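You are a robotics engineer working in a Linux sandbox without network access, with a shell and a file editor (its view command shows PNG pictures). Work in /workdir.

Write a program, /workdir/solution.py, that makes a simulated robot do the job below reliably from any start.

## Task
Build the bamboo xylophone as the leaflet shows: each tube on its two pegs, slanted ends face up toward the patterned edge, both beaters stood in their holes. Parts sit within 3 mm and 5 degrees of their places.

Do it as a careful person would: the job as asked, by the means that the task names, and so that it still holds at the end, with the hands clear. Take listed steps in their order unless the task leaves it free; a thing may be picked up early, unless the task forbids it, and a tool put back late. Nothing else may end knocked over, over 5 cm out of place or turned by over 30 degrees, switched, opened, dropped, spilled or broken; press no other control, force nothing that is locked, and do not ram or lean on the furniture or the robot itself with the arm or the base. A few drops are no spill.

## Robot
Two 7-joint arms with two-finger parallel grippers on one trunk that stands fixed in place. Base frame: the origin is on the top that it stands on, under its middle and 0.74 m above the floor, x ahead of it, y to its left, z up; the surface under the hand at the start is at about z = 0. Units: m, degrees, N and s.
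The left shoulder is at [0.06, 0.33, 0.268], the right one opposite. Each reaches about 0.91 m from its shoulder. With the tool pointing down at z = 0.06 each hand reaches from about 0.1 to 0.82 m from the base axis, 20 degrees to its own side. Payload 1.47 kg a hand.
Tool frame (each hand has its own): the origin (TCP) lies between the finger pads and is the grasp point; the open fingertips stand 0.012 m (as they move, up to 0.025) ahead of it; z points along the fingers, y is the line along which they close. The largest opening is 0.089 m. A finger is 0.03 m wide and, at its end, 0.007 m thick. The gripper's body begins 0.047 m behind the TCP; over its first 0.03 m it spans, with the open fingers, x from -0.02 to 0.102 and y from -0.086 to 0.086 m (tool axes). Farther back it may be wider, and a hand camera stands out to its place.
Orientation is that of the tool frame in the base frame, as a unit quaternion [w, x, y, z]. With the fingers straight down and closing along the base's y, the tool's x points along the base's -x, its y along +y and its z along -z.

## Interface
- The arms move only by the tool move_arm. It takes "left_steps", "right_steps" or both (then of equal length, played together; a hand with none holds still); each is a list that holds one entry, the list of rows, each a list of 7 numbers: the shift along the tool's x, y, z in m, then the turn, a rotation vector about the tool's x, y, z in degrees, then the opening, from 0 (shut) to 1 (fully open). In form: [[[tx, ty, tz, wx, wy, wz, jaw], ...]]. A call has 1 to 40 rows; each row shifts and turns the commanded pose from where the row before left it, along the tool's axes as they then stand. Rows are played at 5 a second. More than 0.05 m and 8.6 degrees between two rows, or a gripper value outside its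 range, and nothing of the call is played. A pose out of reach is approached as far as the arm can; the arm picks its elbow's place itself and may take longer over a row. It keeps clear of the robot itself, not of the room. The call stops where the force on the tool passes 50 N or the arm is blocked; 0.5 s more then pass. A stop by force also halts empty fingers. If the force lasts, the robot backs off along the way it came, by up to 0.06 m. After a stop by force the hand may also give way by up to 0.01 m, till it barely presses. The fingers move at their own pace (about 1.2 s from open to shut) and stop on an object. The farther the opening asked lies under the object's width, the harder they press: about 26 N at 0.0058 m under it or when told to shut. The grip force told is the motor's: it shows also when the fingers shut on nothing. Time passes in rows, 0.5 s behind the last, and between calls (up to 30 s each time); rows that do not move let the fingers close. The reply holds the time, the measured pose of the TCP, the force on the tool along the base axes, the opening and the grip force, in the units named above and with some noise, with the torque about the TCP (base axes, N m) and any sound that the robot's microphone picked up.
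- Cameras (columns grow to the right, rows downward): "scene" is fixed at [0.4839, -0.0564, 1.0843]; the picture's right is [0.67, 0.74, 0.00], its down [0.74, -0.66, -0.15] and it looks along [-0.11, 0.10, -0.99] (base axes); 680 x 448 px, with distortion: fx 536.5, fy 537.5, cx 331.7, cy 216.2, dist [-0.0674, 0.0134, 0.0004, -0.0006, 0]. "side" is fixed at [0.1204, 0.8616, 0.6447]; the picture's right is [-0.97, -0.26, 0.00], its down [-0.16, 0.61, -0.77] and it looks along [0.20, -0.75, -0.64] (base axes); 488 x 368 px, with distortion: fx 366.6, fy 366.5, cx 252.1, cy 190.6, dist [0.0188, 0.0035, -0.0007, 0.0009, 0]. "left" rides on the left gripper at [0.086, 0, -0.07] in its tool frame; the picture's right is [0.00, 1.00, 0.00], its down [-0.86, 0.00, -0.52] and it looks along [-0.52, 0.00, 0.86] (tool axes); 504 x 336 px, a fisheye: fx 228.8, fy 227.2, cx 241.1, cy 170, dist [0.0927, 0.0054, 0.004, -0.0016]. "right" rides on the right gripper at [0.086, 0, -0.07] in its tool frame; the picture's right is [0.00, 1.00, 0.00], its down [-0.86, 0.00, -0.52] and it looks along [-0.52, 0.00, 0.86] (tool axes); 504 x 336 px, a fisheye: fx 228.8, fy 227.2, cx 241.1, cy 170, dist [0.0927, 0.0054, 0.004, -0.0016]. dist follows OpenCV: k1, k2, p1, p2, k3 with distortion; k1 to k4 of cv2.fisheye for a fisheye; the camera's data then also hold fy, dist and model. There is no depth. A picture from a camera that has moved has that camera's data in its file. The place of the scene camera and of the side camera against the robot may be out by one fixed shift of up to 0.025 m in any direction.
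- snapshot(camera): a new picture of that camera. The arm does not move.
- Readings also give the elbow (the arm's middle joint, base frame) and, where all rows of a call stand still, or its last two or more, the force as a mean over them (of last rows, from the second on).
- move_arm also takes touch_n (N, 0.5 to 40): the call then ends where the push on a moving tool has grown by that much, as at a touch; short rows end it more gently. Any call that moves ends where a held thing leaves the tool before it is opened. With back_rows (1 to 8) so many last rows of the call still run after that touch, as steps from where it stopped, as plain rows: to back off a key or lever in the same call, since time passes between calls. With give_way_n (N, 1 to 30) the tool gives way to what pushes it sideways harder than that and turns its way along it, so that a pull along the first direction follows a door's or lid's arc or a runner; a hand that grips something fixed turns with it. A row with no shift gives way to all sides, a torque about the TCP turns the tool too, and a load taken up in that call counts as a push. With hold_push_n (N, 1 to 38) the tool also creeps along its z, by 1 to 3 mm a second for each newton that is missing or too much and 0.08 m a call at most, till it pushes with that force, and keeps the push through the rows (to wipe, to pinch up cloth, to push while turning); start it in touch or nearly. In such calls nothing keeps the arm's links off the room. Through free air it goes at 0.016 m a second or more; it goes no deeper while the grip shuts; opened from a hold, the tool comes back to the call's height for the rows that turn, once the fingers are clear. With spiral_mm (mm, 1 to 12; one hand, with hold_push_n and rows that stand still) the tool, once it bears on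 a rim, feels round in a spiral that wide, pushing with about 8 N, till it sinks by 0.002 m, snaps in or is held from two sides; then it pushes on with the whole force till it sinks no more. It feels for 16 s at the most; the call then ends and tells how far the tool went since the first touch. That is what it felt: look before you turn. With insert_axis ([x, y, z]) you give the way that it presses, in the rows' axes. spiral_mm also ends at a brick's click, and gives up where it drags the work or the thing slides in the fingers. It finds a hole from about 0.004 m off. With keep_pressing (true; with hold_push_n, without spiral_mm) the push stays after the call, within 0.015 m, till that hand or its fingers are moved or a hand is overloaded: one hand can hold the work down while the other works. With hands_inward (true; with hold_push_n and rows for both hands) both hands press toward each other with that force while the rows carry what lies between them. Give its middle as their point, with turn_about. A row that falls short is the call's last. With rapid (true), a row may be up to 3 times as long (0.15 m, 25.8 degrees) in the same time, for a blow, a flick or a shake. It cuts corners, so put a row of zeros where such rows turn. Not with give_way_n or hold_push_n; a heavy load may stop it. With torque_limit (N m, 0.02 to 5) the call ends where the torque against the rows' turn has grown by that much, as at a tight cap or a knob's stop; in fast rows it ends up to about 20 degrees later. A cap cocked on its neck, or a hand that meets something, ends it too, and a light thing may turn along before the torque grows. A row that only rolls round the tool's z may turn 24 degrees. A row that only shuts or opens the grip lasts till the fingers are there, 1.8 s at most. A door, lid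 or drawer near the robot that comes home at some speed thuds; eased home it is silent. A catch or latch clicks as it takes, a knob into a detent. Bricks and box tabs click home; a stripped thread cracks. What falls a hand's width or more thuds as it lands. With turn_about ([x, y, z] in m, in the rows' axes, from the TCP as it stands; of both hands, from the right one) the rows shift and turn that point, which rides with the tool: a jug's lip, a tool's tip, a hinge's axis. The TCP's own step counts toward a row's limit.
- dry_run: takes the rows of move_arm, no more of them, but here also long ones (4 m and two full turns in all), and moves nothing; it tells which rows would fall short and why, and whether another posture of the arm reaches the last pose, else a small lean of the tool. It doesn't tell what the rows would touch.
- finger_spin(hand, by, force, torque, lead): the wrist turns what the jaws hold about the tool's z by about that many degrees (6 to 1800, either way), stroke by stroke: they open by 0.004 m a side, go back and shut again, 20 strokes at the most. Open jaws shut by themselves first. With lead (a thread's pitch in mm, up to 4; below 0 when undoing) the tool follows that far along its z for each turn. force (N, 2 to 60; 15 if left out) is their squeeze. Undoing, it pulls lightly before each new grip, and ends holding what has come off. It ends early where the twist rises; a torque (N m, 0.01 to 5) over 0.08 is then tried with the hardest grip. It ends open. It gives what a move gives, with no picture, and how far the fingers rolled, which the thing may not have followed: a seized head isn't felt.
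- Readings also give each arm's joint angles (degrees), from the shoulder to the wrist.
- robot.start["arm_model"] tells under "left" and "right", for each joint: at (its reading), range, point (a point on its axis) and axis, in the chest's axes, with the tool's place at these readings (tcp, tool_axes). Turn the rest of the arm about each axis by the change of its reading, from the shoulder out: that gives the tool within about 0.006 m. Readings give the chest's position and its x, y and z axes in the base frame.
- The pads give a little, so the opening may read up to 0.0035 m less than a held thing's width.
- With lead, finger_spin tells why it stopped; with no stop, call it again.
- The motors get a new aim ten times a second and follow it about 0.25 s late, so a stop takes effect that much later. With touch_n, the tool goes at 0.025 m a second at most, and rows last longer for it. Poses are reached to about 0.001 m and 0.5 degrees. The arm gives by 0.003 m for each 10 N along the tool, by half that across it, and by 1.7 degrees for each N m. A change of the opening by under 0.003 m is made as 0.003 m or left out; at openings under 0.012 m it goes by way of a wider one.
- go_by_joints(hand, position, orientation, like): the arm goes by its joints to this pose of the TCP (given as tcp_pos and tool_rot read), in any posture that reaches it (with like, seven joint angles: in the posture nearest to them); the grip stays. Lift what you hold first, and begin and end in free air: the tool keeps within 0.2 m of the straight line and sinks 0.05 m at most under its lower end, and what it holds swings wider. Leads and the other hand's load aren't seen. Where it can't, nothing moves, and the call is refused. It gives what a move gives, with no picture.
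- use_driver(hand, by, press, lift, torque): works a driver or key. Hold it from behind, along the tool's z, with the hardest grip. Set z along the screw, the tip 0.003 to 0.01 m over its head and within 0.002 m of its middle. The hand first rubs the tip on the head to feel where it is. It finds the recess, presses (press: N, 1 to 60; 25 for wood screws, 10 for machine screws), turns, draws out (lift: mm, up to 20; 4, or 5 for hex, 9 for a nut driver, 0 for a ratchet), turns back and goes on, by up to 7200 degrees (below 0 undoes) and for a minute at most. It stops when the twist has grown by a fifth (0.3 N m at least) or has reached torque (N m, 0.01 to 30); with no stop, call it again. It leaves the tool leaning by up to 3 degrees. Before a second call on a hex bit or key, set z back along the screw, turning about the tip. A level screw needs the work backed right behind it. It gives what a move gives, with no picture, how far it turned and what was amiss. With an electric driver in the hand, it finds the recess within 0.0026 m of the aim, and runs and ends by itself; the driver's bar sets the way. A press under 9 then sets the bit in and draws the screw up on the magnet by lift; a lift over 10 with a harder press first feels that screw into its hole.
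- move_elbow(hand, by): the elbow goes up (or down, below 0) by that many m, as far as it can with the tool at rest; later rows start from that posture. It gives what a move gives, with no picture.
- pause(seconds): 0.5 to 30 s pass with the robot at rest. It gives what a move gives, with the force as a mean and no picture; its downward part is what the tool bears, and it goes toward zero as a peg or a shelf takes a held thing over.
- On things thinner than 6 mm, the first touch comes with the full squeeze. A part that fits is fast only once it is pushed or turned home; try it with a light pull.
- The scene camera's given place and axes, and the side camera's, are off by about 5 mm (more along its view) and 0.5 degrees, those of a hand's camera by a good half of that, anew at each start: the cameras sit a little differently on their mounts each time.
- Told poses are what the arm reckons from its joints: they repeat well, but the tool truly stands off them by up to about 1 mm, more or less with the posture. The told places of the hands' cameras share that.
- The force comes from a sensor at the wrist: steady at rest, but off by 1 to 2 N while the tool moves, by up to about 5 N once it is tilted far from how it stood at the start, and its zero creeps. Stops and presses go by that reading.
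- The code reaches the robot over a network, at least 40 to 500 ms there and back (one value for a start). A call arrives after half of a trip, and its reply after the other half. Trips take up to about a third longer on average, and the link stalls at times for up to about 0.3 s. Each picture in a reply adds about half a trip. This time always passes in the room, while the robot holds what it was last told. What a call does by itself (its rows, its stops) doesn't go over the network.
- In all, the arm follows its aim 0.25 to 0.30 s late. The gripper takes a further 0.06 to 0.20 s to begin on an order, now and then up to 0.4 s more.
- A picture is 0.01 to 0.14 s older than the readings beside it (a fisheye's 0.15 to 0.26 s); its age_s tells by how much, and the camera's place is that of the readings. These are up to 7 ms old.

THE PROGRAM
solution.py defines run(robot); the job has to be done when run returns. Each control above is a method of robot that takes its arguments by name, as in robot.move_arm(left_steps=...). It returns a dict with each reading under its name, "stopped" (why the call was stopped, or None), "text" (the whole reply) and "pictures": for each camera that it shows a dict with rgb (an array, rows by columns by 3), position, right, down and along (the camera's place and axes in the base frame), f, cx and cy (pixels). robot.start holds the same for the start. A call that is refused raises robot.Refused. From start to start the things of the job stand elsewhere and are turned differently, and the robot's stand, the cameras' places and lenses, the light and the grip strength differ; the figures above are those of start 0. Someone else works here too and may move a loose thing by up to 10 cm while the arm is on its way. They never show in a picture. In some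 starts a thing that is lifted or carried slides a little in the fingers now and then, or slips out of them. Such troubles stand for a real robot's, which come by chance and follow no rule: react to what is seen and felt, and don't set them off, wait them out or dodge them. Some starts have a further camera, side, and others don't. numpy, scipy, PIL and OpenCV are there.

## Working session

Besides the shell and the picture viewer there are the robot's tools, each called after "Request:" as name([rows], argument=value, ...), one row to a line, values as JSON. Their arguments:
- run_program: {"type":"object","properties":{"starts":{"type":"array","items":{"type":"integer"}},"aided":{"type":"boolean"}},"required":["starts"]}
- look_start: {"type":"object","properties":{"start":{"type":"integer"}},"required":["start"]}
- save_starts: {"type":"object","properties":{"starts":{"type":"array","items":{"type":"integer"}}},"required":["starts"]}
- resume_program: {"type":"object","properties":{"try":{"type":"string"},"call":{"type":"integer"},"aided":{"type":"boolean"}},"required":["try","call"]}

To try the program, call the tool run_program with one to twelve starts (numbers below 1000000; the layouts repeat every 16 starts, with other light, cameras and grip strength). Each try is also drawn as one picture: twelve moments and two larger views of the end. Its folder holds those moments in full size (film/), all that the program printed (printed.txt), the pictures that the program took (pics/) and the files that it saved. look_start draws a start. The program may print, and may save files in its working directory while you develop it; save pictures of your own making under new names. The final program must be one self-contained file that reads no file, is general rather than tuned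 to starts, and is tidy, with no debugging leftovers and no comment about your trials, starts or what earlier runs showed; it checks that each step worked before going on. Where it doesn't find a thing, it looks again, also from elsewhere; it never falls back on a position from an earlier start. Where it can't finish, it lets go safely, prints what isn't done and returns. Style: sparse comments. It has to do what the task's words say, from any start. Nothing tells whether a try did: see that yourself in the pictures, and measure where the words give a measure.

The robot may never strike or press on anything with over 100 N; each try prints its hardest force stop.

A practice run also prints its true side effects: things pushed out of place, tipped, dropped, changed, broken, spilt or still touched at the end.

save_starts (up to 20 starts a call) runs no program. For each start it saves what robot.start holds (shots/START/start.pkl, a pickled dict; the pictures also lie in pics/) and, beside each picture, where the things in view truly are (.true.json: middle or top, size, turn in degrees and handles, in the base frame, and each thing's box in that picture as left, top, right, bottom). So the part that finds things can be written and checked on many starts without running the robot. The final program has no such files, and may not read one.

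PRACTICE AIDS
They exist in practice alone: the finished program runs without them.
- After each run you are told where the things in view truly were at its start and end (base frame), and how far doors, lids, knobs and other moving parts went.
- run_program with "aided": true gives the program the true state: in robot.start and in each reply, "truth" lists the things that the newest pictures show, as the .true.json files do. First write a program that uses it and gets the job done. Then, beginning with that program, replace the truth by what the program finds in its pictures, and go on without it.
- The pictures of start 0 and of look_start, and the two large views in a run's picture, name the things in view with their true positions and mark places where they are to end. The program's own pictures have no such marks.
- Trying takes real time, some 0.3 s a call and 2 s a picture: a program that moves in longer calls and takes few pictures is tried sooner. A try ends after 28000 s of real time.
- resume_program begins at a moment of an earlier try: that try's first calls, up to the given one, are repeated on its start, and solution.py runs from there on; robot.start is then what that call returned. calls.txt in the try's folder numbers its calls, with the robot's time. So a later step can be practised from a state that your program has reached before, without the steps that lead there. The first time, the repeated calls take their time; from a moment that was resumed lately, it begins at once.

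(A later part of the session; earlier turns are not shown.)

Request:
run_program(starts=[500000,500001,500002,500003,500004,500005,500006,500007,500008,500009,500010,500011])

```text
start 500000: the program ran to its end; ended at 1223 s after 678 calls; force stops 0; side effects: none; picture: runs/054_start500000/film.png
truly, at the start (base frame, m): xylophone board middle [0.464, -0.017, 0.009], turned -174.0 degrees; trestle middle [0.354, -0.297, 0.07], turned -86.0 degrees; beater middle [0.347, -0.172, 0.063], turned -86.0 degrees; trestle middle [0.402, -0.293, 0.07], turned -86.0 degrees; beater middle [0.395, -0.169, 0.063], turned -86.0 degrees; pink banded bamboo tube middle [0.368, 0.17, 0.009], turned 101.0 degrees; purple banded bamboo tube middle [0.216, -0.312, 0.009], turned 117.0 degrees; blue banded bamboo tube middle [0.171, 0.168, 0.009], turned -79.0 degrees; teal banded bamboo tube middle [0.29, 0.495, 0.009], turned -128.0 degrees; green banded bamboo tube middle [0.226, -0.169, 0.009], turned -143.0 degrees; yellow banded bamboo tube middle [0.166, -0.011, 0.009], turned -128.0 degrees; orange banded bamboo tube middle [0.313, 0.368, 0.009], turned -98.0 degrees; red banded bamboo tube middle [0.319, 0.316, 0.009], turned -87.0 degrees; lantern leaflet middle [0.551, -0.38, 0.133], turned 90.0 degrees; trestle stand middle [0.377, -0.282, 0.009], turned -86.0 degrees; grooved post middle [0.715, 0.175, 0.073], turned 90.0 degrees
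truly, at the end (base frame, m): xylophone board middle [0.465, -0.016, 0.009], turned -174.0 degrees; trestle middle [0.459, 0.023, 0.07], turned 180.0 degrees; beater middle [0.588, 0.023, 0.063], turned -83.0 degrees; trestle middle [0.468, -0.056, 0.07], turned -167.0 degrees; beater middle [0.594, -0.026, 0.063], turned -84.0 degrees; pink banded bamboo tube middle [0.562, -0.005, 0.066], turned -174.0 degrees; purple banded bamboo tube middle [0.535, -0.009, 0.074], turned -174.0 degrees; blue banded bamboo tube middle [0.507, -0.012, 0.082], turned -174.0 degrees; teal banded bamboo tube middle [0.48, -0.015, 0.09], turned -174.0 degrees; green banded bamboo tube middle [0.452, -0.018, 0.098], turned -174.0 degrees; yellow banded bamboo tube middle [0.424, -0.021, 0.106], turned -174.0 degrees; orange banded bamboo tube middle [0.396, -0.024, 0.114], turned -174.0 degrees; red banded bamboo tube middle [0.368, -0.027, 0.122], turned -174.0 degrees
the blue tube is not where it was; looking again
the beater 1 leans
the beater 2 leans
The xylophone is built.

start 500001: the program ran to its end; ended at 963 s after 693 calls; force stops 0; side effects: none; picture: runs/054_start500001/film.png
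truly, at the start (base frame, m): xylophone board middle [0.294, 0.071, 0.009], turned -168.0 degrees; trestle middle [0.333, -0.25, 0.07], turned -91.0 degrees; beater middle [0.337, -0.125, 0.063], turned -91.0 degrees; trestle middle [0.381, -0.251, 0.07], turned -91.0 degrees; beater middle [0.385, -0.126, 0.063], turned -91.0 degrees; pink banded bamboo tube middle [0.224, 0.576, 0.009], turned -109.0 degrees; purple banded bamboo tube middle [0.202, -0.208, 0.009], turned 152.0 degrees; blue banded bamboo tube middle [0.257, 0.286, 0.009], turned -96.0 degrees; teal banded bamboo tube middle [0.29, 0.483, 0.009], turned -91.0 degrees; green banded bamboo tube middle [0.074, -0.149, 0.009], turned 131.0 degrees; yellow banded bamboo tube middle [0.292, 0.222, 0.009], turned -85.0 degrees; orange banded bamboo tube middle [0.273, 0.403, 0.009], turned -99.0 degrees; red banded bamboo tube middle [0.295, 0.336, 0.009], turned -95.0 degrees; lantern leaflet middle [0.551, -0.33, 0.133], turned 90.0 degrees; trestle stand middle [0.357, -0.237, 0.009], turned -91.0 degrees; lantern roof middle [0.75, -0.13, 0.031], turned 90.0 degrees
truly, at the end (base frame, m): xylophone board middle [0.294, 0.071, 0.009], turned -168.0 degrees; trestle middle [0.285, 0.11, 0.07], turned -174.0 degrees; beater middle [0.413, 0.123, 0.063], turned -79.0 degrees; trestle middle [0.302, 0.032, 0.07], turned -161.0 degrees; beater middle [0.424, 0.074, 0.063], turned -78.0 degrees; pink banded bamboo tube middle [0.39, 0.092, 0.066], turned -168.0 degrees; purple banded bamboo tube middle [0.364, 0.086, 0.074], turned -168.0 degrees; blue banded bamboo tube middle [0.336, 0.08, 0.082], turned -168.0 degrees; teal banded bamboo tube middle [0.309, 0.074, 0.09], turned -168.0 degrees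; green banded bamboo tube middle [0.281, 0.068, 0.098], turned -168.0 degrees; yellow banded bamboo tube middle [0.254, 0.062, 0.106], turned -168.0 degrees; orange banded bamboo tube middle [0.227, 0.056, 0.114], turned -168.0 degrees; red banded bamboo tube middle [0.199, 0.05, 0.122], turned -168.0 degrees
the beater 2 leans
the beater 2 leans
the beater 2 leans
The xylophone is built.

start 500002: the program ran to its end; ended at 865 s after 597 calls; force stops 0; side effects: none; picture: runs/054_start500002/film.png
truly, at the start (base frame, m): xylophone board middle [0.437, -0.004, 0.009], turned 23.0 degrees; trestle middle [0.348, -0.346, 0.07], turned -79.0 degrees; beater middle [0.326, -0.223, 0.063], turned -79.0 degrees; trestle middle [0.395, -0.337, 0.07], turned -79.0 degrees; beater middle [0.373, -0.214, 0.063], turned -79.0 degrees; pink banded bamboo tube middle [0.264, 0.336, 0.009], turned -90.0 degrees; purple banded bamboo tube middle [0.145, -0.162, 0.009], turned 172.0 degrees; blue banded bamboo tube middle [0.173, 0.168, 0.009], turned -98.0 degrees; teal banded bamboo tube middle [0.236, 0.506, 0.009], turned -42.0 degrees; green banded bamboo tube middle [0.252, -0.307, 0.009], turned -172.0 degrees; yellow banded bamboo tube middle [0.186, 0.006, 0.009], turned -53.0 degrees; orange banded bamboo tube middle [0.315, 0.394, 0.009], turned -85.0 degrees; red banded bamboo tube middle [0.327, 0.279, 0.009], turned -88.0 degrees; grooved post middle [0.715, 0.175, 0.073], turned 90.0 degrees; trestle stand middle [0.369, -0.328, 0.009], turned -79.0 degrees; spindle middle [0.715, 0.135, 0.047], turned 90.0 degrees
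truly, at the end (base frame, m): xylophone board middle [0.437, -0.004, 0.009], turned 23.0 degrees; trestle middle [0.423, 0.033, 0.07], turned 30.0 degrees; beater middle [0.311, -0.031, 0.063], turned -66.0 degrees; trestle middle [0.454, -0.04, 0.07], turned 16.0 degrees; beater middle [0.33, -0.078, 0.063], turned -67.0 degrees; pink banded bamboo tube middle [0.347, -0.043, 0.066], turned 23.0 degrees; purple banded bamboo tube middle [0.373, -0.031, 0.074], turned 23.0 degrees; blue banded bamboo tube middle [0.399, -0.02, 0.082], turned 23.0 degrees; teal banded bamboo tube middle [0.423, -0.009, 0.09], turned 23.0 degrees; green banded bamboo tube middle [0.45, 0.001, 0.098], turned 23.0 degrees; yellow banded bamboo tube middle [0.476, 0.012, 0.106], turned 23.0 degrees; orange banded bamboo tube middle [0.502, 0.023, 0.114], turned 23.0 degrees; red banded bamboo tube middle [0.528, 0.035, 0.122], turned 23.0 degrees
the beater 2 leans
The xylophone is built.

start 500003: the program ran to its end; ended at 861 s after 599 calls; force stops 0; side effects: none; picture: runs/054_start500003/film.png
truly, at the start (base frame, m): xylophone board middle [0.257, 0.079, 0.009], turned 164.0 degrees; trestle middle [0.329, -0.235, 0.07], turned -88.0 degrees; beater middle [0.326, -0.111, 0.063], turned -88.0 degrees; trestle middle [0.377, -0.234, 0.07], turned -88.0 degrees; beater middle [0.374, -0.109, 0.063], turned -88.0 degrees; pink banded bamboo tube middle [0.387, 0.403, 0.009], turned -75.0 degrees; purple banded bamboo tube middle [0.102, -0.178, 0.009], turned 27.0 degrees; blue banded bamboo tube middle [0.517, 0.078, 0.009], turned -124.0 degrees; teal banded bamboo tube middle [0.203, 0.577, 0.009], turned 109.0 degrees; green banded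 bamboo tube middle [0.275, -0.21, 0.009], turned 177.0 degrees; yellow banded bamboo tube middle [0.338, 0.311, 0.009], turned -111.0 degrees; orange banded bamboo tube middle [0.269, 0.459, 0.009], turned -90.0 degrees; red banded bamboo tube middle [0.246, 0.509, 0.009], turned -92.0 degrees; trestle stand middle [0.352, -0.221, 0.009], turned -88.0 degrees; lantern leaflet middle [0.551, -0.28, 0.133], turned 90.0 degrees; grooved post middle [0.715, 0.275, 0.073], turned 90.0 degrees
truly, at the end (base frame, m): xylophone board middle [0.257, 0.079, 0.009], turned 164.0 degrees; trestle middle [0.267, 0.117, 0.07], turned 158.0 degrees; beater middle [0.374, 0.02, 0.063], turned -61.0 degrees; trestle middle [0.246, 0.04, 0.07], turned 171.0 degrees; beater middle [0.387, 0.069, 0.063], turned -61.0 degrees; pink banded bamboo tube middle [0.353, 0.052, 0.066], turned 165.0 degrees; purple banded bamboo tube middle [0.325, 0.06, 0.074], turned 164.0 degrees; blue banded bamboo tube middle [0.298, 0.067, 0.082], turned 164.0 degrees; teal banded bamboo tube middle [0.271, 0.075, 0.09], turned 164.0 degrees; green banded bamboo tube middle [0.244, 0.082, 0.098], turned 164.0 degrees; yellow banded bamboo tube middle [0.218, 0.089, 0.106], turned 165.0 degrees; orange banded bamboo tube middle [0.191, 0.096, 0.114], turned 164.0 degrees; red banded bamboo tube middle [0.164, 0.104, 0.122], turned 165.0 degrees
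the blue tube is not where it was; looking again
The xylophone is built.

start 500004: the program ran to its end; ended at 930 s after 667 calls; force stops 0; side effects: none; picture: runs/054_start500004/film.png
truly, at the start (base frame, m): xylophone board middle [0.439, -0.217, 0.009], turned -21.0 degrees; trestle middle [0.345, -0.519, 0.07], turned -90.0 degrees; beater middle [0.346, -0.394, 0.063], turned -90.0 degrees; trestle middle [0.393, -0.519, 0.07], turned -90.0 degrees; beater middle [0.394, -0.394, 0.063], turned -90.0 degrees; pink banded bamboo tube middle [0.314, 0.089, 0.009], turned -96.0 degrees; purple banded bamboo tube middle [0.114, -0.481, 0.009], turned 107.0 degrees; blue banded bamboo tube middle [0.169, -0.171, 0.009], turned -81.0 degrees; teal banded bamboo tube middle [0.132, 0.115, 0.009], turned 77.0 degrees; green banded bamboo tube middle [0.201, -0.62, 0.009], turned -162.0 degrees; yellow banded bamboo tube middle [0.139, -0.09, 0.009], turned 69.0 degrees; orange banded bamboo tube middle [0.232, 0.315, 0.009], turned 123.0 degrees; red banded bamboo tube middle [0.194, 0.018, 0.009], turned 97.0 degrees; xylophone leaflet middle [0.556, 0.161, 0.133], turned -88.0 degrees; grooved post middle [0.715, -0.025, 0.073], turned 90.0 degrees; grooved post middle [0.715, 0.015, 0.073], turned 90.0 degrees
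truly, at the end (base frame, m): xylophone board middle [0.438, -0.218, 0.009], turned -20.0 degrees; trestle middle [0.453, -0.181, 0.07], turned -13.0 degrees; beater middle [0.327, -0.152, 0.063], turned -65.0 degrees; trestle middle [0.425, -0.256, 0.07], turned -27.0 degrees; beater middle [0.31, -0.198, 0.063], turned -64.0 degrees; pink banded bamboo tube middle [0.346, -0.184, 0.066], turned -20.0 degrees; purple banded bamboo tube middle [0.372, -0.194, 0.074], turned -20.0 degrees; blue banded bamboo tube middle [0.398, -0.203, 0.082], turned -20.0 degrees; teal banded bamboo tube middle [0.425, -0.213, 0.09], turned -20.0 degrees; green banded bamboo tube middle [0.451, -0.223, 0.098], turned -20.0 degrees; yellow banded bamboo tube middle [0.477, -0.232, 0.106], turned -20.0 degrees; orange banded bamboo tube middle [0.503, -0.242, 0.114], turned -20.0 degrees; red banded bamboo tube middle [0.529, -0.251, 0.122], turned -20.0 degrees
the green tube is not where it was; looking again
the beater 1 leans
The xylophone is built.

start 500005: the program ran to its end; ended at 876 s after 595 calls; force stops 0; side effects: none; picture: runs/054_start500005/film.png
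truly, at the start (base frame, m): xylophone board middle [0.434, -0.011, 0.009], turned 174.0 degrees; trestle middle [0.311, -0.285, 0.07], turned -111.0 degrees; beater middle [0.357, -0.17, 0.063], turned -111.0 degrees; trestle middle [0.356, -0.303, 0.07], turned -111.0 degrees; beater middle [0.402, -0.187, 0.063], turned -111.0 degrees; pink banded bamboo tube middle [0.29, 0.327, 0.009], turned -98.0 degrees; purple banded bamboo tube middle [0.105, -0.234, 0.009], turned -71.0 degrees; blue banded bamboo tube middle [0.328, 0.221, 0.009], turned -91.0 degrees; teal banded bamboo tube middle [0.274, 0.45, 0.009], turned -102.0 degrees; green banded bamboo tube middle [0.128, -0.029, 0.009], turned 138.0 degrees; yellow banded bamboo tube middle [0.237, 0.16, 0.009], turned -107.0 degrees; orange banded bamboo tube middle [0.311, 0.391, 0.009], turned -90.0 degrees; red banded bamboo tube middle [0.335, 0.277, 0.009], turned -90.0 degrees; trestle stand middle [0.339, -0.281, 0.009], turned -111.0 degrees; lantern leaflet middle [0.551, -0.38, 0.133], turned 90.0 degrees; grooved post middle [0.715, 0.175, 0.073], turned 90.0 degrees
truly, at the end (base frame, m): xylophone board middle [0.434, -0.011, 0.009], turned 174.0 degrees; trestle middle [0.438, 0.029, 0.07], turned 167.0 degrees; beater middle [0.558, -0.049, 0.063], turned -96.0 degrees; trestle middle [0.429, -0.05, 0.07], turned -180.0 degrees; beater middle [0.564, 0.001, 0.063], turned -51.0 degrees; pink banded bamboo tube middle [0.533, -0.022, 0.066], turned 174.0 degrees; purple banded bamboo tube middle [0.505, -0.019, 0.074], turned 174.0 degrees; blue banded bamboo tube middle [0.477, -0.016, 0.082], turned 174.0 degrees; teal banded bamboo tube middle [0.449, -0.013, 0.09], turned 174.0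 degrees; green banded bamboo tube middle [0.421, -0.009, 0.098], turned 174.0 degrees; yellow banded bamboo tube middle [0.394, -0.006, 0.106], turned 174.0 degrees; orange banded bamboo tube middle [0.366, -0.003, 0.114], turned 174.0 degrees; red banded bamboo tube middle [0.338, 0.0, 0.122], turned 174.0 degrees
the beater 2 leans
The xylophone is built.

start 500006: the program ran to its end; ended at 953 s after 684 calls; force stops 0; side effects: none; picture: runs/054_start500006/film.png
truly, at the start (base frame, m): xylophone board middle [0.377, 0.101, 0.009], turned -82.0 degrees; trestle middle [0.356, -0.26, 0.07], turned -84.0 degrees; beater middle [0.344, -0.136, 0.063], turned -84.0 degrees; trestle middle [0.404, -0.255, 0.07], turned -84.0 degrees; beater middle [0.392, -0.131, 0.063], turned -84.0 degrees; pink banded bamboo tube middle [0.209, 0.291, 0.009], turned -54.0 degrees; purple banded bamboo tube middle [0.194, -0.027, 0.009], turned 24.0 degrees; blue banded bamboo tube middle [0.539, 0.035, 0.009], turned 158.0 degrees; teal banded bamboo tube middle [0.198, 0.568, 0.009], turned -62.0 degrees; green banded bamboo tube middle [0.113, -0.175, 0.009], turned 101.0 degrees; yellow banded bamboo tube middle [0.168, 0.137, 0.009], turned 11.0 degrees; orange banded bamboo tube middle [0.355, 0.449, 0.009], turned -74.0 degrees; red banded bamboo tube middle [0.284, 0.37, 0.009], turned -87.0 degrees; lantern leaflet middle [0.551, -0.28, 0.133], turned 90.0 degrees; trestle stand middle [0.378, -0.244, 0.009], turned -84.0 degrees; grooved post middle [0.715, 0.275, 0.073], turned 90.0 degrees
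truly, at the end (base frame, m): xylophone board middle [0.377, 0.101, 0.009], turned -82.0 degrees; trestle middle [0.338, 0.095, 0.07], turned -88.0 degrees; beater middle [0.333, 0.224, 0.063], turned -15.0 degrees; trestle middle [0.416, 0.106, 0.07], turned -75.0 degrees; beater middle [0.382, 0.231, 0.063], turned -36.0 degrees; pink banded bamboo tube middle [0.363, 0.199, 0.066], turned -82.0 degrees; purple banded bamboo tube middle [0.367, 0.171, 0.074], turned -82.0 degrees; blue banded bamboo tube middle [0.37, 0.143, 0.082], turned -82.0 degrees; teal banded bamboo tube middle [0.375, 0.116, 0.09], turned -82.0 degrees; green banded bamboo tube middle [0.379, 0.088, 0.098], turned -82.0 degrees; yellow banded bamboo tube middle [0.383, 0.061, 0.106], turned -82.0 degrees; orange banded bamboo tube middle [0.386, 0.033, 0.114], turned -82.0 degrees; red banded bamboo tube middle [0.391, 0.005, 0.122], turned -82.0 degrees
the pink tube is not where it was; looking again
the beater 1 leans
The xylophone is built.

start 500007: the program ran to its end; ended at 802 s after 559 calls; force stops 0; side effects: none; picture: runs/054_start500007/film.png
truly, at the start (base frame, m): xylophone board middle [0.405, 0.033, 0.009], turned 174.0 degrees; trestle middle [0.33, -0.287, 0.07], turned -101.0 degrees; beater middle [0.354, -0.165, 0.063], turned -101.0 degrees; trestle middle [0.377, -0.296, 0.07], turned -101.0 degrees; beater middle [0.401, -0.174, 0.063], turned -101.0 degrees; pink banded bamboo tube middle [0.16, 0.2, 0.009], turned -63.0 degrees; purple banded bamboo tube middle [0.205, -0.241, 0.009], turned 180.0 degrees; blue banded bamboo tube middle [0.327, 0.195, 0.009], turned 75.0 degrees; teal banded bamboo tube middle [0.259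, 0.438, 0.009], turned -97.0 degrees; green banded bamboo tube middle [0.186, -0.019, 0.009], turned 32.0 degrees; yellow banded bamboo tube middle [0.346, 0.261, 0.009], turned -89.0 degrees; orange banded bamboo tube middle [0.165, 0.532, 0.009], turned 100.0 degrees; red banded bamboo tube middle [0.318, 0.37, 0.009], turned -79.0 degrees; xylophone leaflet middle [0.558, 0.381, 0.133], turned -93.0 degrees; trestle stand middle [0.356, -0.278, 0.009], turned -101.0 degrees; grooved post middle [0.715, 0.225, 0.073], turned 90.0 degrees
truly, at the end (base frame, m): xylophone board middle [0.405, 0.033, 0.009], turned 174.0 degrees; trestle middle [0.408, 0.072, 0.07], turned 167.0 degrees; beater middle [0.529, -0.005, 0.063], turned -95.0 degrees; trestle middle [0.4, -0.007, 0.07], turned -179.0 degrees; beater middle [0.534, 0.045, 0.063], turned -51.0 degrees; pink banded bamboo tube middle [0.504, 0.022, 0.066], turned 174.0 degrees; purple banded bamboo tube middle [0.475, 0.025, 0.074], turned 174.0 degrees; blue banded bamboo tube middle [0.448, 0.028, 0.082], turned 174.0 degrees; teal banded bamboo tube middle [0.42, 0.03, 0.09], turned 174.0 degrees; green banded bamboo tube middle [0.392, 0.033, 0.098], turned 174.0 degrees; yellow banded bamboo tube middle [0.364, 0.036, 0.106], turned 174.0 degrees; orange banded bamboo tube middle [0.337, 0.039, 0.114], turned 174.0 degrees; red banded bamboo tube middle [0.309, 0.042, 0.122], turned 174.0 degrees
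The xylophone is built.

start 500008: the program ran to its end; ended at 857 s after 603 calls; force stops 0; side effects: none; picture: runs/054_start500008/film.png
truly, at the start (base frame, m): xylophone board middle [0.42, 0.11, 0.009], turned 91.0 degrees; trestle middle [0.365, -0.261, 0.07], turned -88.0 degrees; beater middle [0.363, -0.137, 0.063], turned -88.0 degrees; trestle middle [0.413, -0.26, 0.07], turned -88.0 degrees; beater middle [0.411, -0.135, 0.063], turned -88.0 degrees; pink banded bamboo tube middle [0.197, 0.474, 0.009], turned 74.0 degrees; purple banded bamboo tube middle [0.219, -0.046, 0.009], turned -3.0 degrees; blue banded bamboo tube middle [0.295, 0.311, 0.009], turned -110.0 degrees; teal banded bamboo tube middle [0.312, 0.533, 0.009], turned -93.0 degrees; green banded bamboo tube middle [0.192, -0.194, 0.009], turned -68.0 degrees; yellow banded bamboo tube middle [0.147, 0.174, 0.009], turned 33.0 degrees; orange banded bamboo tube middle [0.346, 0.608, 0.009], turned 75.0 degrees; red banded bamboo tube middle [0.319, 0.385, 0.009], turned -99.0 degrees; trestle stand middle [0.389, -0.247, 0.009], turned -88.0 degrees; lantern leaflet middle [0.551, -0.28, 0.133], turned 90.0 degrees
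truly, at the end (base frame, m): xylophone board middle [0.42, 0.11, 0.009], turned 91.0 degrees; trestle middle [0.46, 0.112, 0.07], turned 84.0 degrees; beater middle [0.447, -0.017, 0.063], turned -89.0 degrees; trestle middle [0.38, 0.111, 0.07], turned 97.0 degrees; beater middle [0.397, -0.017, 0.063], turned -89.0 degrees; pink banded bamboo tube middle [0.421, 0.012, 0.066], turned 91.0 degrees; purple banded bamboo tube middle [0.42, 0.04, 0.074], turned 91.0 degrees; blue banded bamboo tube middle [0.42, 0.068, 0.082], turned 91.0 degrees; teal banded bamboo tube middle [0.42, 0.095, 0.09], turned 91.0 degrees; green banded bamboo tube middle [0.42, 0.123, 0.098], turned 91.0 degrees; yellow banded bamboo tube middle [0.42, 0.152, 0.106], turned 91.0 degrees; orange banded bamboo tube middle [0.42, 0.18, 0.114], turned 91.0 degrees; red banded bamboo tube middle [0.42, 0.207, 0.122], turned 91.0 degrees
the beater 2 leans
The xylophone is built.

start 500009: the program ran to its end; ended at 1002 s after 569 calls; force stops 0; side effects: none; picture: runs/054_start500009/film.png
truly, at the start (base frame, m): xylophone board middle [0.452, -0.009, 0.009], turned 0.0 degrees; trestle middle [0.342, -0.331, 0.07], turned -94.0 degrees; beater middle [0.353, -0.207, 0.063], turned -94.0 degrees; trestle middle [0.39, -0.335, 0.07], turned -94.0 degrees; beater middle [0.401, -0.211, 0.063], turned -94.0 degrees; pink banded bamboo tube middle [0.311, 0.53, 0.009], turned -77.0 degrees; purple banded bamboo tube middle [0.216, -0.314, 0.009], turned -98.0 degrees; blue banded bamboo tube middle [0.243, 0.111, 0.009], turned -90.0 degrees; teal banded bamboo tube middle [0.252, 0.411, 0.009], turned -170.0 degrees; green banded bamboo tube middle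 [0.159, -0.155, 0.009], turned 0.0 degrees; yellow banded bamboo tube middle [0.209, -0.009, 0.009], turned 174.0 degrees; orange banded bamboo tube middle [0.264, 0.293, 0.009], turned -84.0 degrees; red banded bamboo tube middle [0.204, 0.231, 0.009], turned -98.0 degrees; lantern leaflet middle [0.551, -0.38, 0.133], turned 90.0 degrees; trestle stand middle [0.367, -0.32, 0.009], turned -94.0 degrees; grooved post middle [0.715, 0.175, 0.073], turned 90.0 degrees
truly, at the end (base frame, m): xylophone board middle [0.452, -0.009, 0.009], turned 0.0 degrees; trestle middle [0.454, 0.031, 0.07], turned 6.0 degrees; beater middle [0.325, 0.016, 0.063], turned -45.0 degrees; trestle middle [0.453, -0.048, 0.07], turned -7.0 degrees; beater middle [0.325, -0.034, 0.063], turned -90.0 degrees; pink banded bamboo tube middle [0.354, -0.008, 0.066], turned -1.0 degrees; purple banded bamboo tube middle [0.381, -0.008, 0.074], turned -1.0 degrees; blue banded bamboo tube middle [0.41, -0.008, 0.082], turned -1.0 degrees; teal banded bamboo tube middle [0.437, -0.009, 0.09], turned -1.0 degrees; green banded bamboo tube middle [0.466, -0.009, 0.098], turned -1.0 degrees; yellow banded bamboo tube middle [0.493, -0.009, 0.106], turned 0.0 degrees; orange banded bamboo tube middle [0.522, -0.008, 0.114], turned -1.0 degrees; red banded bamboo tube middle [0.551, -0.009, 0.122], turned -1.0 degrees
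The xylophone is built.

start 500010: the program ran to its end; ended at 987 s after 731 calls; force stops 0; side effects: none; picture: runs/054_start500010/film.png
truly, at the start (base frame, m): xylophone board middle [0.456, -0.213, 0.009], turned -175.0 degrees; trestle middle [0.269, -0.531, 0.07], turned -111.0 degrees; beater middle [0.315, -0.415, 0.063], turned -111.0 degrees; trestle middle [0.314, -0.548, 0.07], turned -111.0 degrees; beater middle [0.359, -0.432, 0.063], turned -111.0 degrees; pink banded bamboo tube middle [0.176, 0.056, 0.009], turned -138.0 degrees; purple banded bamboo tube middle [0.221, -0.337, 0.009], turned 95.0 degrees; blue banded bamboo tube middle [0.158, -0.122, 0.009], turned 1.0 degrees; teal banded bamboo tube middle [0.186, 0.201, 0.009], turned -139.0 degrees; green banded bamboo tube middle [0.052, -0.497, 0.009], turned -163.0 degrees; yellow banded bamboo tube middle [0.417, -0.061, 0.009], turned 86.0 degrees; orange banded bamboo tube middle [0.343, 0.073, 0.009], turned -97.0 degrees; red banded bamboo tube middle [0.348, 0.013, 0.009], turned -92.0 degrees; grooved post middle [0.715, -0.025, 0.073], turned 90.0 degrees; xylophone leaflet middle [0.559, 0.18, 0.133], turned -90.0 degrees; grooved post middle [0.715, 0.015, 0.073], turned 90.0 degrees
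truly, at the end (base frame, m): xylophone board middle [0.456, -0.213, 0.009], turned -175.0 degrees; trestle middle [0.452, -0.174, 0.07], turned 178.0 degrees; beater middle [0.581, -0.177, 0.063], turned -85.0 degrees; trestle middle [0.458, -0.253, 0.07], turned -168.0 degrees; beater middle [0.585, -0.227, 0.063], turned -85.0 degrees; pink banded bamboo tube middle [0.555, -0.205, 0.066], turned -175.0 degrees; purple banded bamboo tube middle [0.527, -0.207, 0.074], turned -176.0 degrees; blue banded bamboo tube middle [0.499, -0.209, 0.082], turned -175.0 degrees; teal banded bamboo tube middle [0.471, -0.212, 0.09], turned -175.0 degrees; green banded bamboo tube middle [0.443, -0.215, 0.098], turned -175.0 degrees; yellow banded bamboo tube middle [0.415, -0.217, 0.106], turned -175.0 degrees; orange banded bamboo tube middle [0.387, -0.22, 0.114], turned -175.0 degrees; red banded bamboo tube middle [0.359, -0.221, 0.122], turned -175.0 degrees
the beater 1 leans
the beater 1 leans
the beater 1 leans
the beater 2 leans
The xylophone is built.

start 500011: the program ran to its end; ended at 875 s after 582 calls; force stops 0; side effects: none; picture: runs/054_start500011/film.png
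truly, at the start (base frame, m): xylophone board middle [0.341, 0.082, 0.009], turned -93.0 degrees; trestle middle [0.329, -0.261, 0.07], turned -89.0 degrees; beater middle [0.328, -0.137, 0.063], turned -89.0 degrees; trestle middle [0.377, -0.26, 0.07], turned -89.0 degrees; beater middle [0.376, -0.136, 0.063], turned -89.0 degrees; pink banded bamboo tube middle [0.391, 0.4, 0.009], turned -73.0 degrees; purple banded bamboo tube middle [0.212, -0.229, 0.009], turned 79.0 degrees; blue banded bamboo tube middle [0.543, 0.11, 0.009], turned -162.0 degrees; teal banded bamboo tube middle [0.35, 0.53, 0.009], turned -167.0 degrees; green banded bamboo tube middle [0.169, -0.077, 0.009], turned -21.0 degrees; yellow banded bamboo tube middle [0.169, 0.119, 0.009], turned -148.0 degrees; orange banded bamboo tube middle [0.285, 0.273, 0.009], turned 91.0 degrees; red banded bamboo tube middle [0.229, 0.329, 0.009], turned -101.0 degrees; lantern leaflet middle [0.551, -0.28, 0.133], turned 90.0 degrees; trestle stand middle [0.352, -0.247, 0.009], turned -89.0 degrees; grooved post middle [0.715, 0.275, 0.073], turned 90.0 degrees
truly, at the end (base frame, m): xylophone board middle [0.341, 0.082, 0.009], turned -93.0 degrees; trestle middle [0.301, 0.083, 0.07], turned -100.0 degrees; beater middle [0.371, 0.208, 0.063], turned -48.0 degrees; trestle middle [0.381, 0.079, 0.07], turned -86.0 degrees; beater middle [0.322, 0.21, 0.063], turned -48.0 degrees; pink banded bamboo tube middle [0.346, 0.18, 0.066], turned -93.0 degrees; purple banded bamboo tube middle [0.345, 0.152, 0.074], turned -93.0 degrees; blue banded bamboo tube middle [0.343, 0.125, 0.082], turned -93.0 degrees; teal banded bamboo tube middle [0.341, 0.097, 0.09], turned -93.0 degrees; green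 banded bamboo tube middle [0.34, 0.069, 0.098], turned -93.0 degrees; yellow banded bamboo tube middle [0.339, 0.041, 0.106], turned -93.0 degrees; orange banded bamboo tube middle [0.337, 0.013, 0.114], turned -93.0 degrees; red banded bamboo tube middle [0.336, -0.015, 0.122], turned -92.0 degrees
the beater 2 leans
The xylophone is built.
```

```bash
cd /workdir && cat > e70.py <<'EOF'
import numpy as np
# board x y yaw | trestles | beaters | tubes (x y yaw), in mm, copied from the reported end states of run 054
D={0:"465 -16 -174|459 23 180,468 -56 -167|588 23,594 -26|562 -5 -174,535 -9 -174,507 -12 -174,480 -15 -174,452 -18 -174,424 -21 -174,396 -24 -174,368 -27 -174",
1:"294 71 -168|285 110 -174,302 32 -161|413 123,424 74|390 92 -168,364 86 -168,336 80 -168,309 74 -168,281 68 -168,254 62 -168,227 56 -168,199 50 -168",
2:"437 -4 23|423 33 30,454 -40 16|311 -31,330 -78|347 -43 23,373 -31 23,399 -20 23,423 -9 23,450 1 23,476 12 23,502 23 23,528 35 23",
3:"257 79 164|267 117 158,246 40 171|374 20,387 69|353 52 165,325 60 164,298 67 164,271 75 164,244 82 164,218 89 165,191 96 164,164 104 165",
4:"438 -218 -20|453 -181 -13,425 -256 -27|327 -152,310 -198|346 -184 -20,372 -194 -20,398 -203 -20,425 -213 -20,451 -223 -20,477 -232 -20,503 -242 -20,529 -251 -20",
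5:"434 -11 174|438 29 167,429 -50 -180|558 -49,564 1|533 -22 174,505 -19 174,477 -16 174,449 -13 174,421 -9 174,394 -6 174,366 -3 174,338 0 174",
6:"377 101 -82|338 95 -88,416 106 -75|333 224,382 231|363 199 -82,367 171 -82,370 143 -82,375 116 -82,379 88 -82,383 61 -82,386 33 -82,391 5 -82",
7:"405 33 174|408 72 167,400 -7 -179|529 -5,534 45|504 22 174,475 25 174,448 28 174,420 30 174,392 33 174,364 36 174,337 39 174,309 42 174",
8:"420 110 91|460 112 84,380 111 97|447 -17,397 -17|421 12 91,420 40 91,420 68 91,420 95 91,420 123 91,420 152 91,420 180 91,420 207 91",
9:"452 -9 0|454 31 6,453 -48 -7|325 16,325 -34|354 -8 -1,381 -8 -1,410 -8 -1,437 -9 -1,466 -9 -1,493 -9 0,522 -8 -1,551 -9 -1",
10:"456 -213 -175|452 -174 178,458 -253 -168|581 -177,585 -227|555 -205 -175,527 -207 -176,499 -209 -175,471 -212 -175,443 -215 -175,415 -217 -175,387 -220 -175,359 -221 -175",
11:"341 82 -93|301 83 -100,381 79 -86|371 208,322 210|346 180 -93,345 152 -93,343 125 -93,341 97 -93,340 69 -93,339 41 -93,337 13 -93,336 -15 -92"}
w=lambda a:(a+180)%360-180
for k,s in D.items():
    b,tr,be,tu=[np.array([r.split() for r in p.split(',')],float) for p in s.split('|')]; b=b[0]
    a=np.radians(b[2]); R=np.array([[np.cos(a),-np.sin(a)],[np.sin(a),np.cos(a)]]); L=lambda p:(p[:,:2]-b[:2])@R
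    T,B,U=L(tr),L(be),L(tu)
    et=np.hypot(T[:,0]-1.5,abs(T[:,1])-39.7).max(); eb=np.hypot(B[:,0]+127,abs(B[:,1])-25).max(); eu=np.hypot(U[:,0]-(np.arange(8)-3.5)*28,U[:,1]).max()
    print(500000+k,'trestle %.1f beater %.1f tube %.1f mm; turn trestle %.1f tube %.0f deg'%(et,eb,eu,abs(abs(w(tr[:,2]-b[2]))-6.7).max(),abs(w(tu[:,2]-b[2])).max()))
EOF
python3 e70.py; md5sum solution.py runs/054_start500011/solution.py; ls runs/054_start500010/film
```

```text
500000 trestle 0.5 beater 1.6 tube 1.2 mm; turn trestle 0.7 tube 0 deg
500001 trestle 1.2 beater 1.2 tube 1.6 mm; turn trestle 0.7 tube 0 deg
500002 trestle 0.2 beater 1.4 tube 1.2 mm; turn trestle 0.3 tube 0 deg
500003 trestle 1.9 beater 1.8 tube 2.6 mm; turn trestle 0.7 tube 1 deg
500004 trestle 0.9 beater 1.0 tube 1.2 mm; turn trestle 0.3 tube 0 deg
500005 trestle 1.4 beater 1.2 tube 1.9 mm; turn trestle 0.7 tube 0 deg
500006 trestle 1.1 beater 2.2 tube 1.6 mm; turn trestle 0.7 tube 0 deg
500007 trestle 0.9 beater 0.4 tube 2.1 mm; turn trestle 0.3 tube 0 deg
500008 trestle 0.4 beater 0.5 tube 2.0 mm; turn trestle 0.7 tube 0 deg
500009 trestle 0.9 beater 0.0 tube 1.4 mm; turn trestle 0.7 tube 1 deg
500010 trestle 1.0 beater 0.7 tube 1.5 mm; turn trestle 0.3 tube 1 deg
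500011 trestle 0.7 beater 1.7 tube 1.3 mm; turn trestle 0.3 tube 1 deg
ebf7c3a98c640649df217cb293d5051d  solution.py
ebf7c3a98c640649df217cb293d5051d  runs/054_start500011/solution.py
00_0s.png
01_41s.png
02_81s.png
03_123s.png
04_181s.png
05_231s.png
06_325s.png
07_405s.png
08_555s.png
09_763s.png
10_847s.png
11_987s.png
```

View /workdir/runs/054_start500010/film.png

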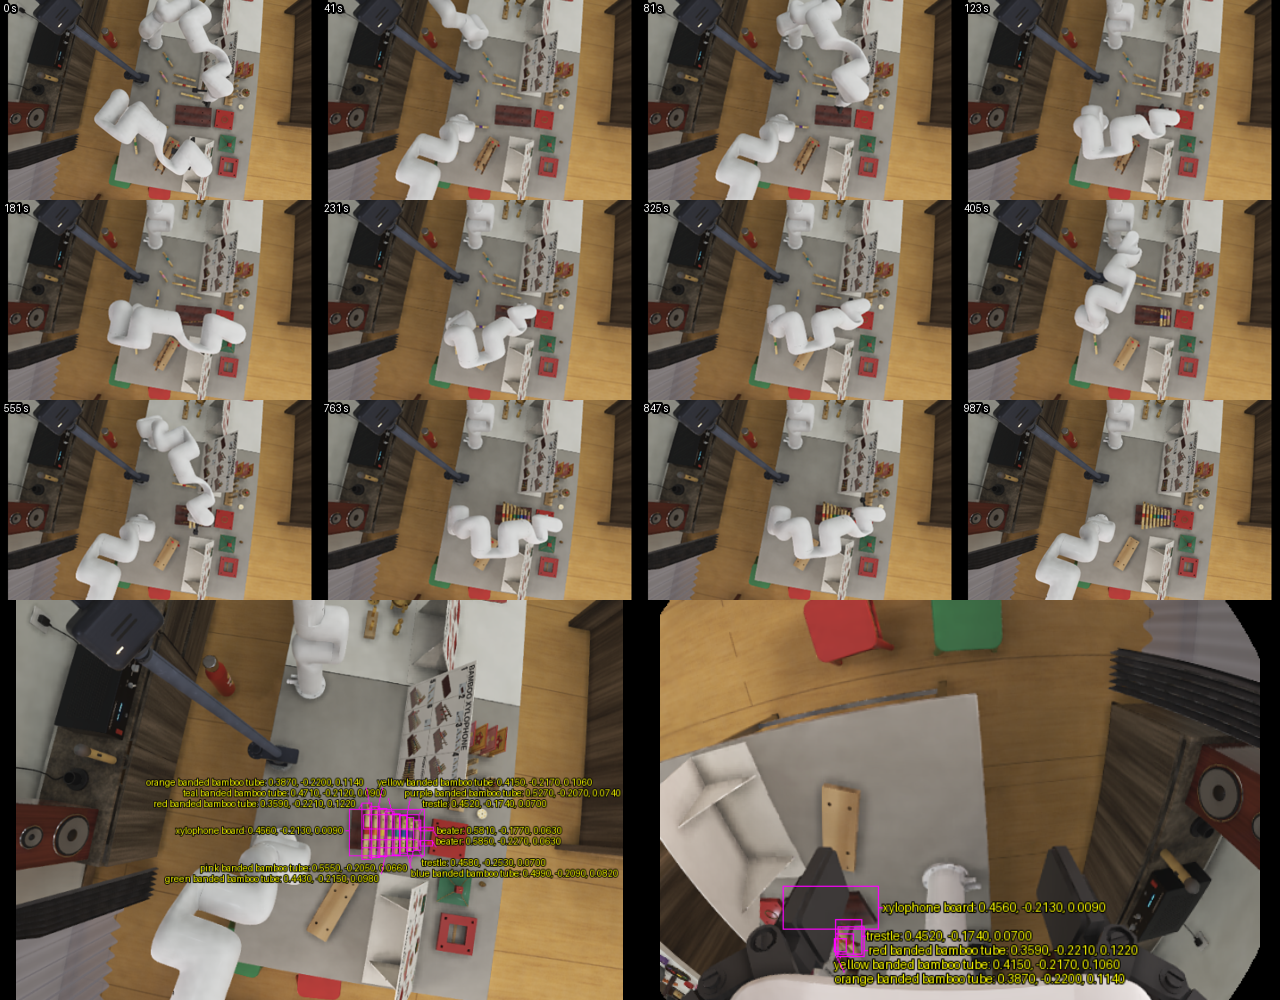

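```bash
cd /workdir && python3 - <<'EOF'
import glob,cv2,numpy as np,os
ims=[]
for s in range(500000,500012):
    P=sorted(glob.glob(f'runs/054_start{s}/pics/*.png'),key=lambda p:int(os.path.basename(p).split('_')[0]))
    best=None
    for p in P[-4:]:
        im=cv2.imread(p); f=im.astype(float)
        sc=((f[...,2]>1.1*f[...,1])&(f[...,0]>1.3*f[...,1])).sum()+((f[...,2]>1.3*f[...,1])&(f[...,1]>1.6*f[...,0])).sum()*0.0+((f[...,0]>1.6*f[...,2])&(f[...,0]>90)).sum()
        if best is None or sc>best[0]: best=(sc,im)
    im=best[1].copy(); cv2.putText(im,str(s),(5,20),0,0.7,(0,255,255),2); ims.append(im)
cv2.imwrite('v/o.png',np.vstack([np.hstack(ims[k:k+4]) for k in range(0,12,4)]))
EOF
```

```text
(no output)
```

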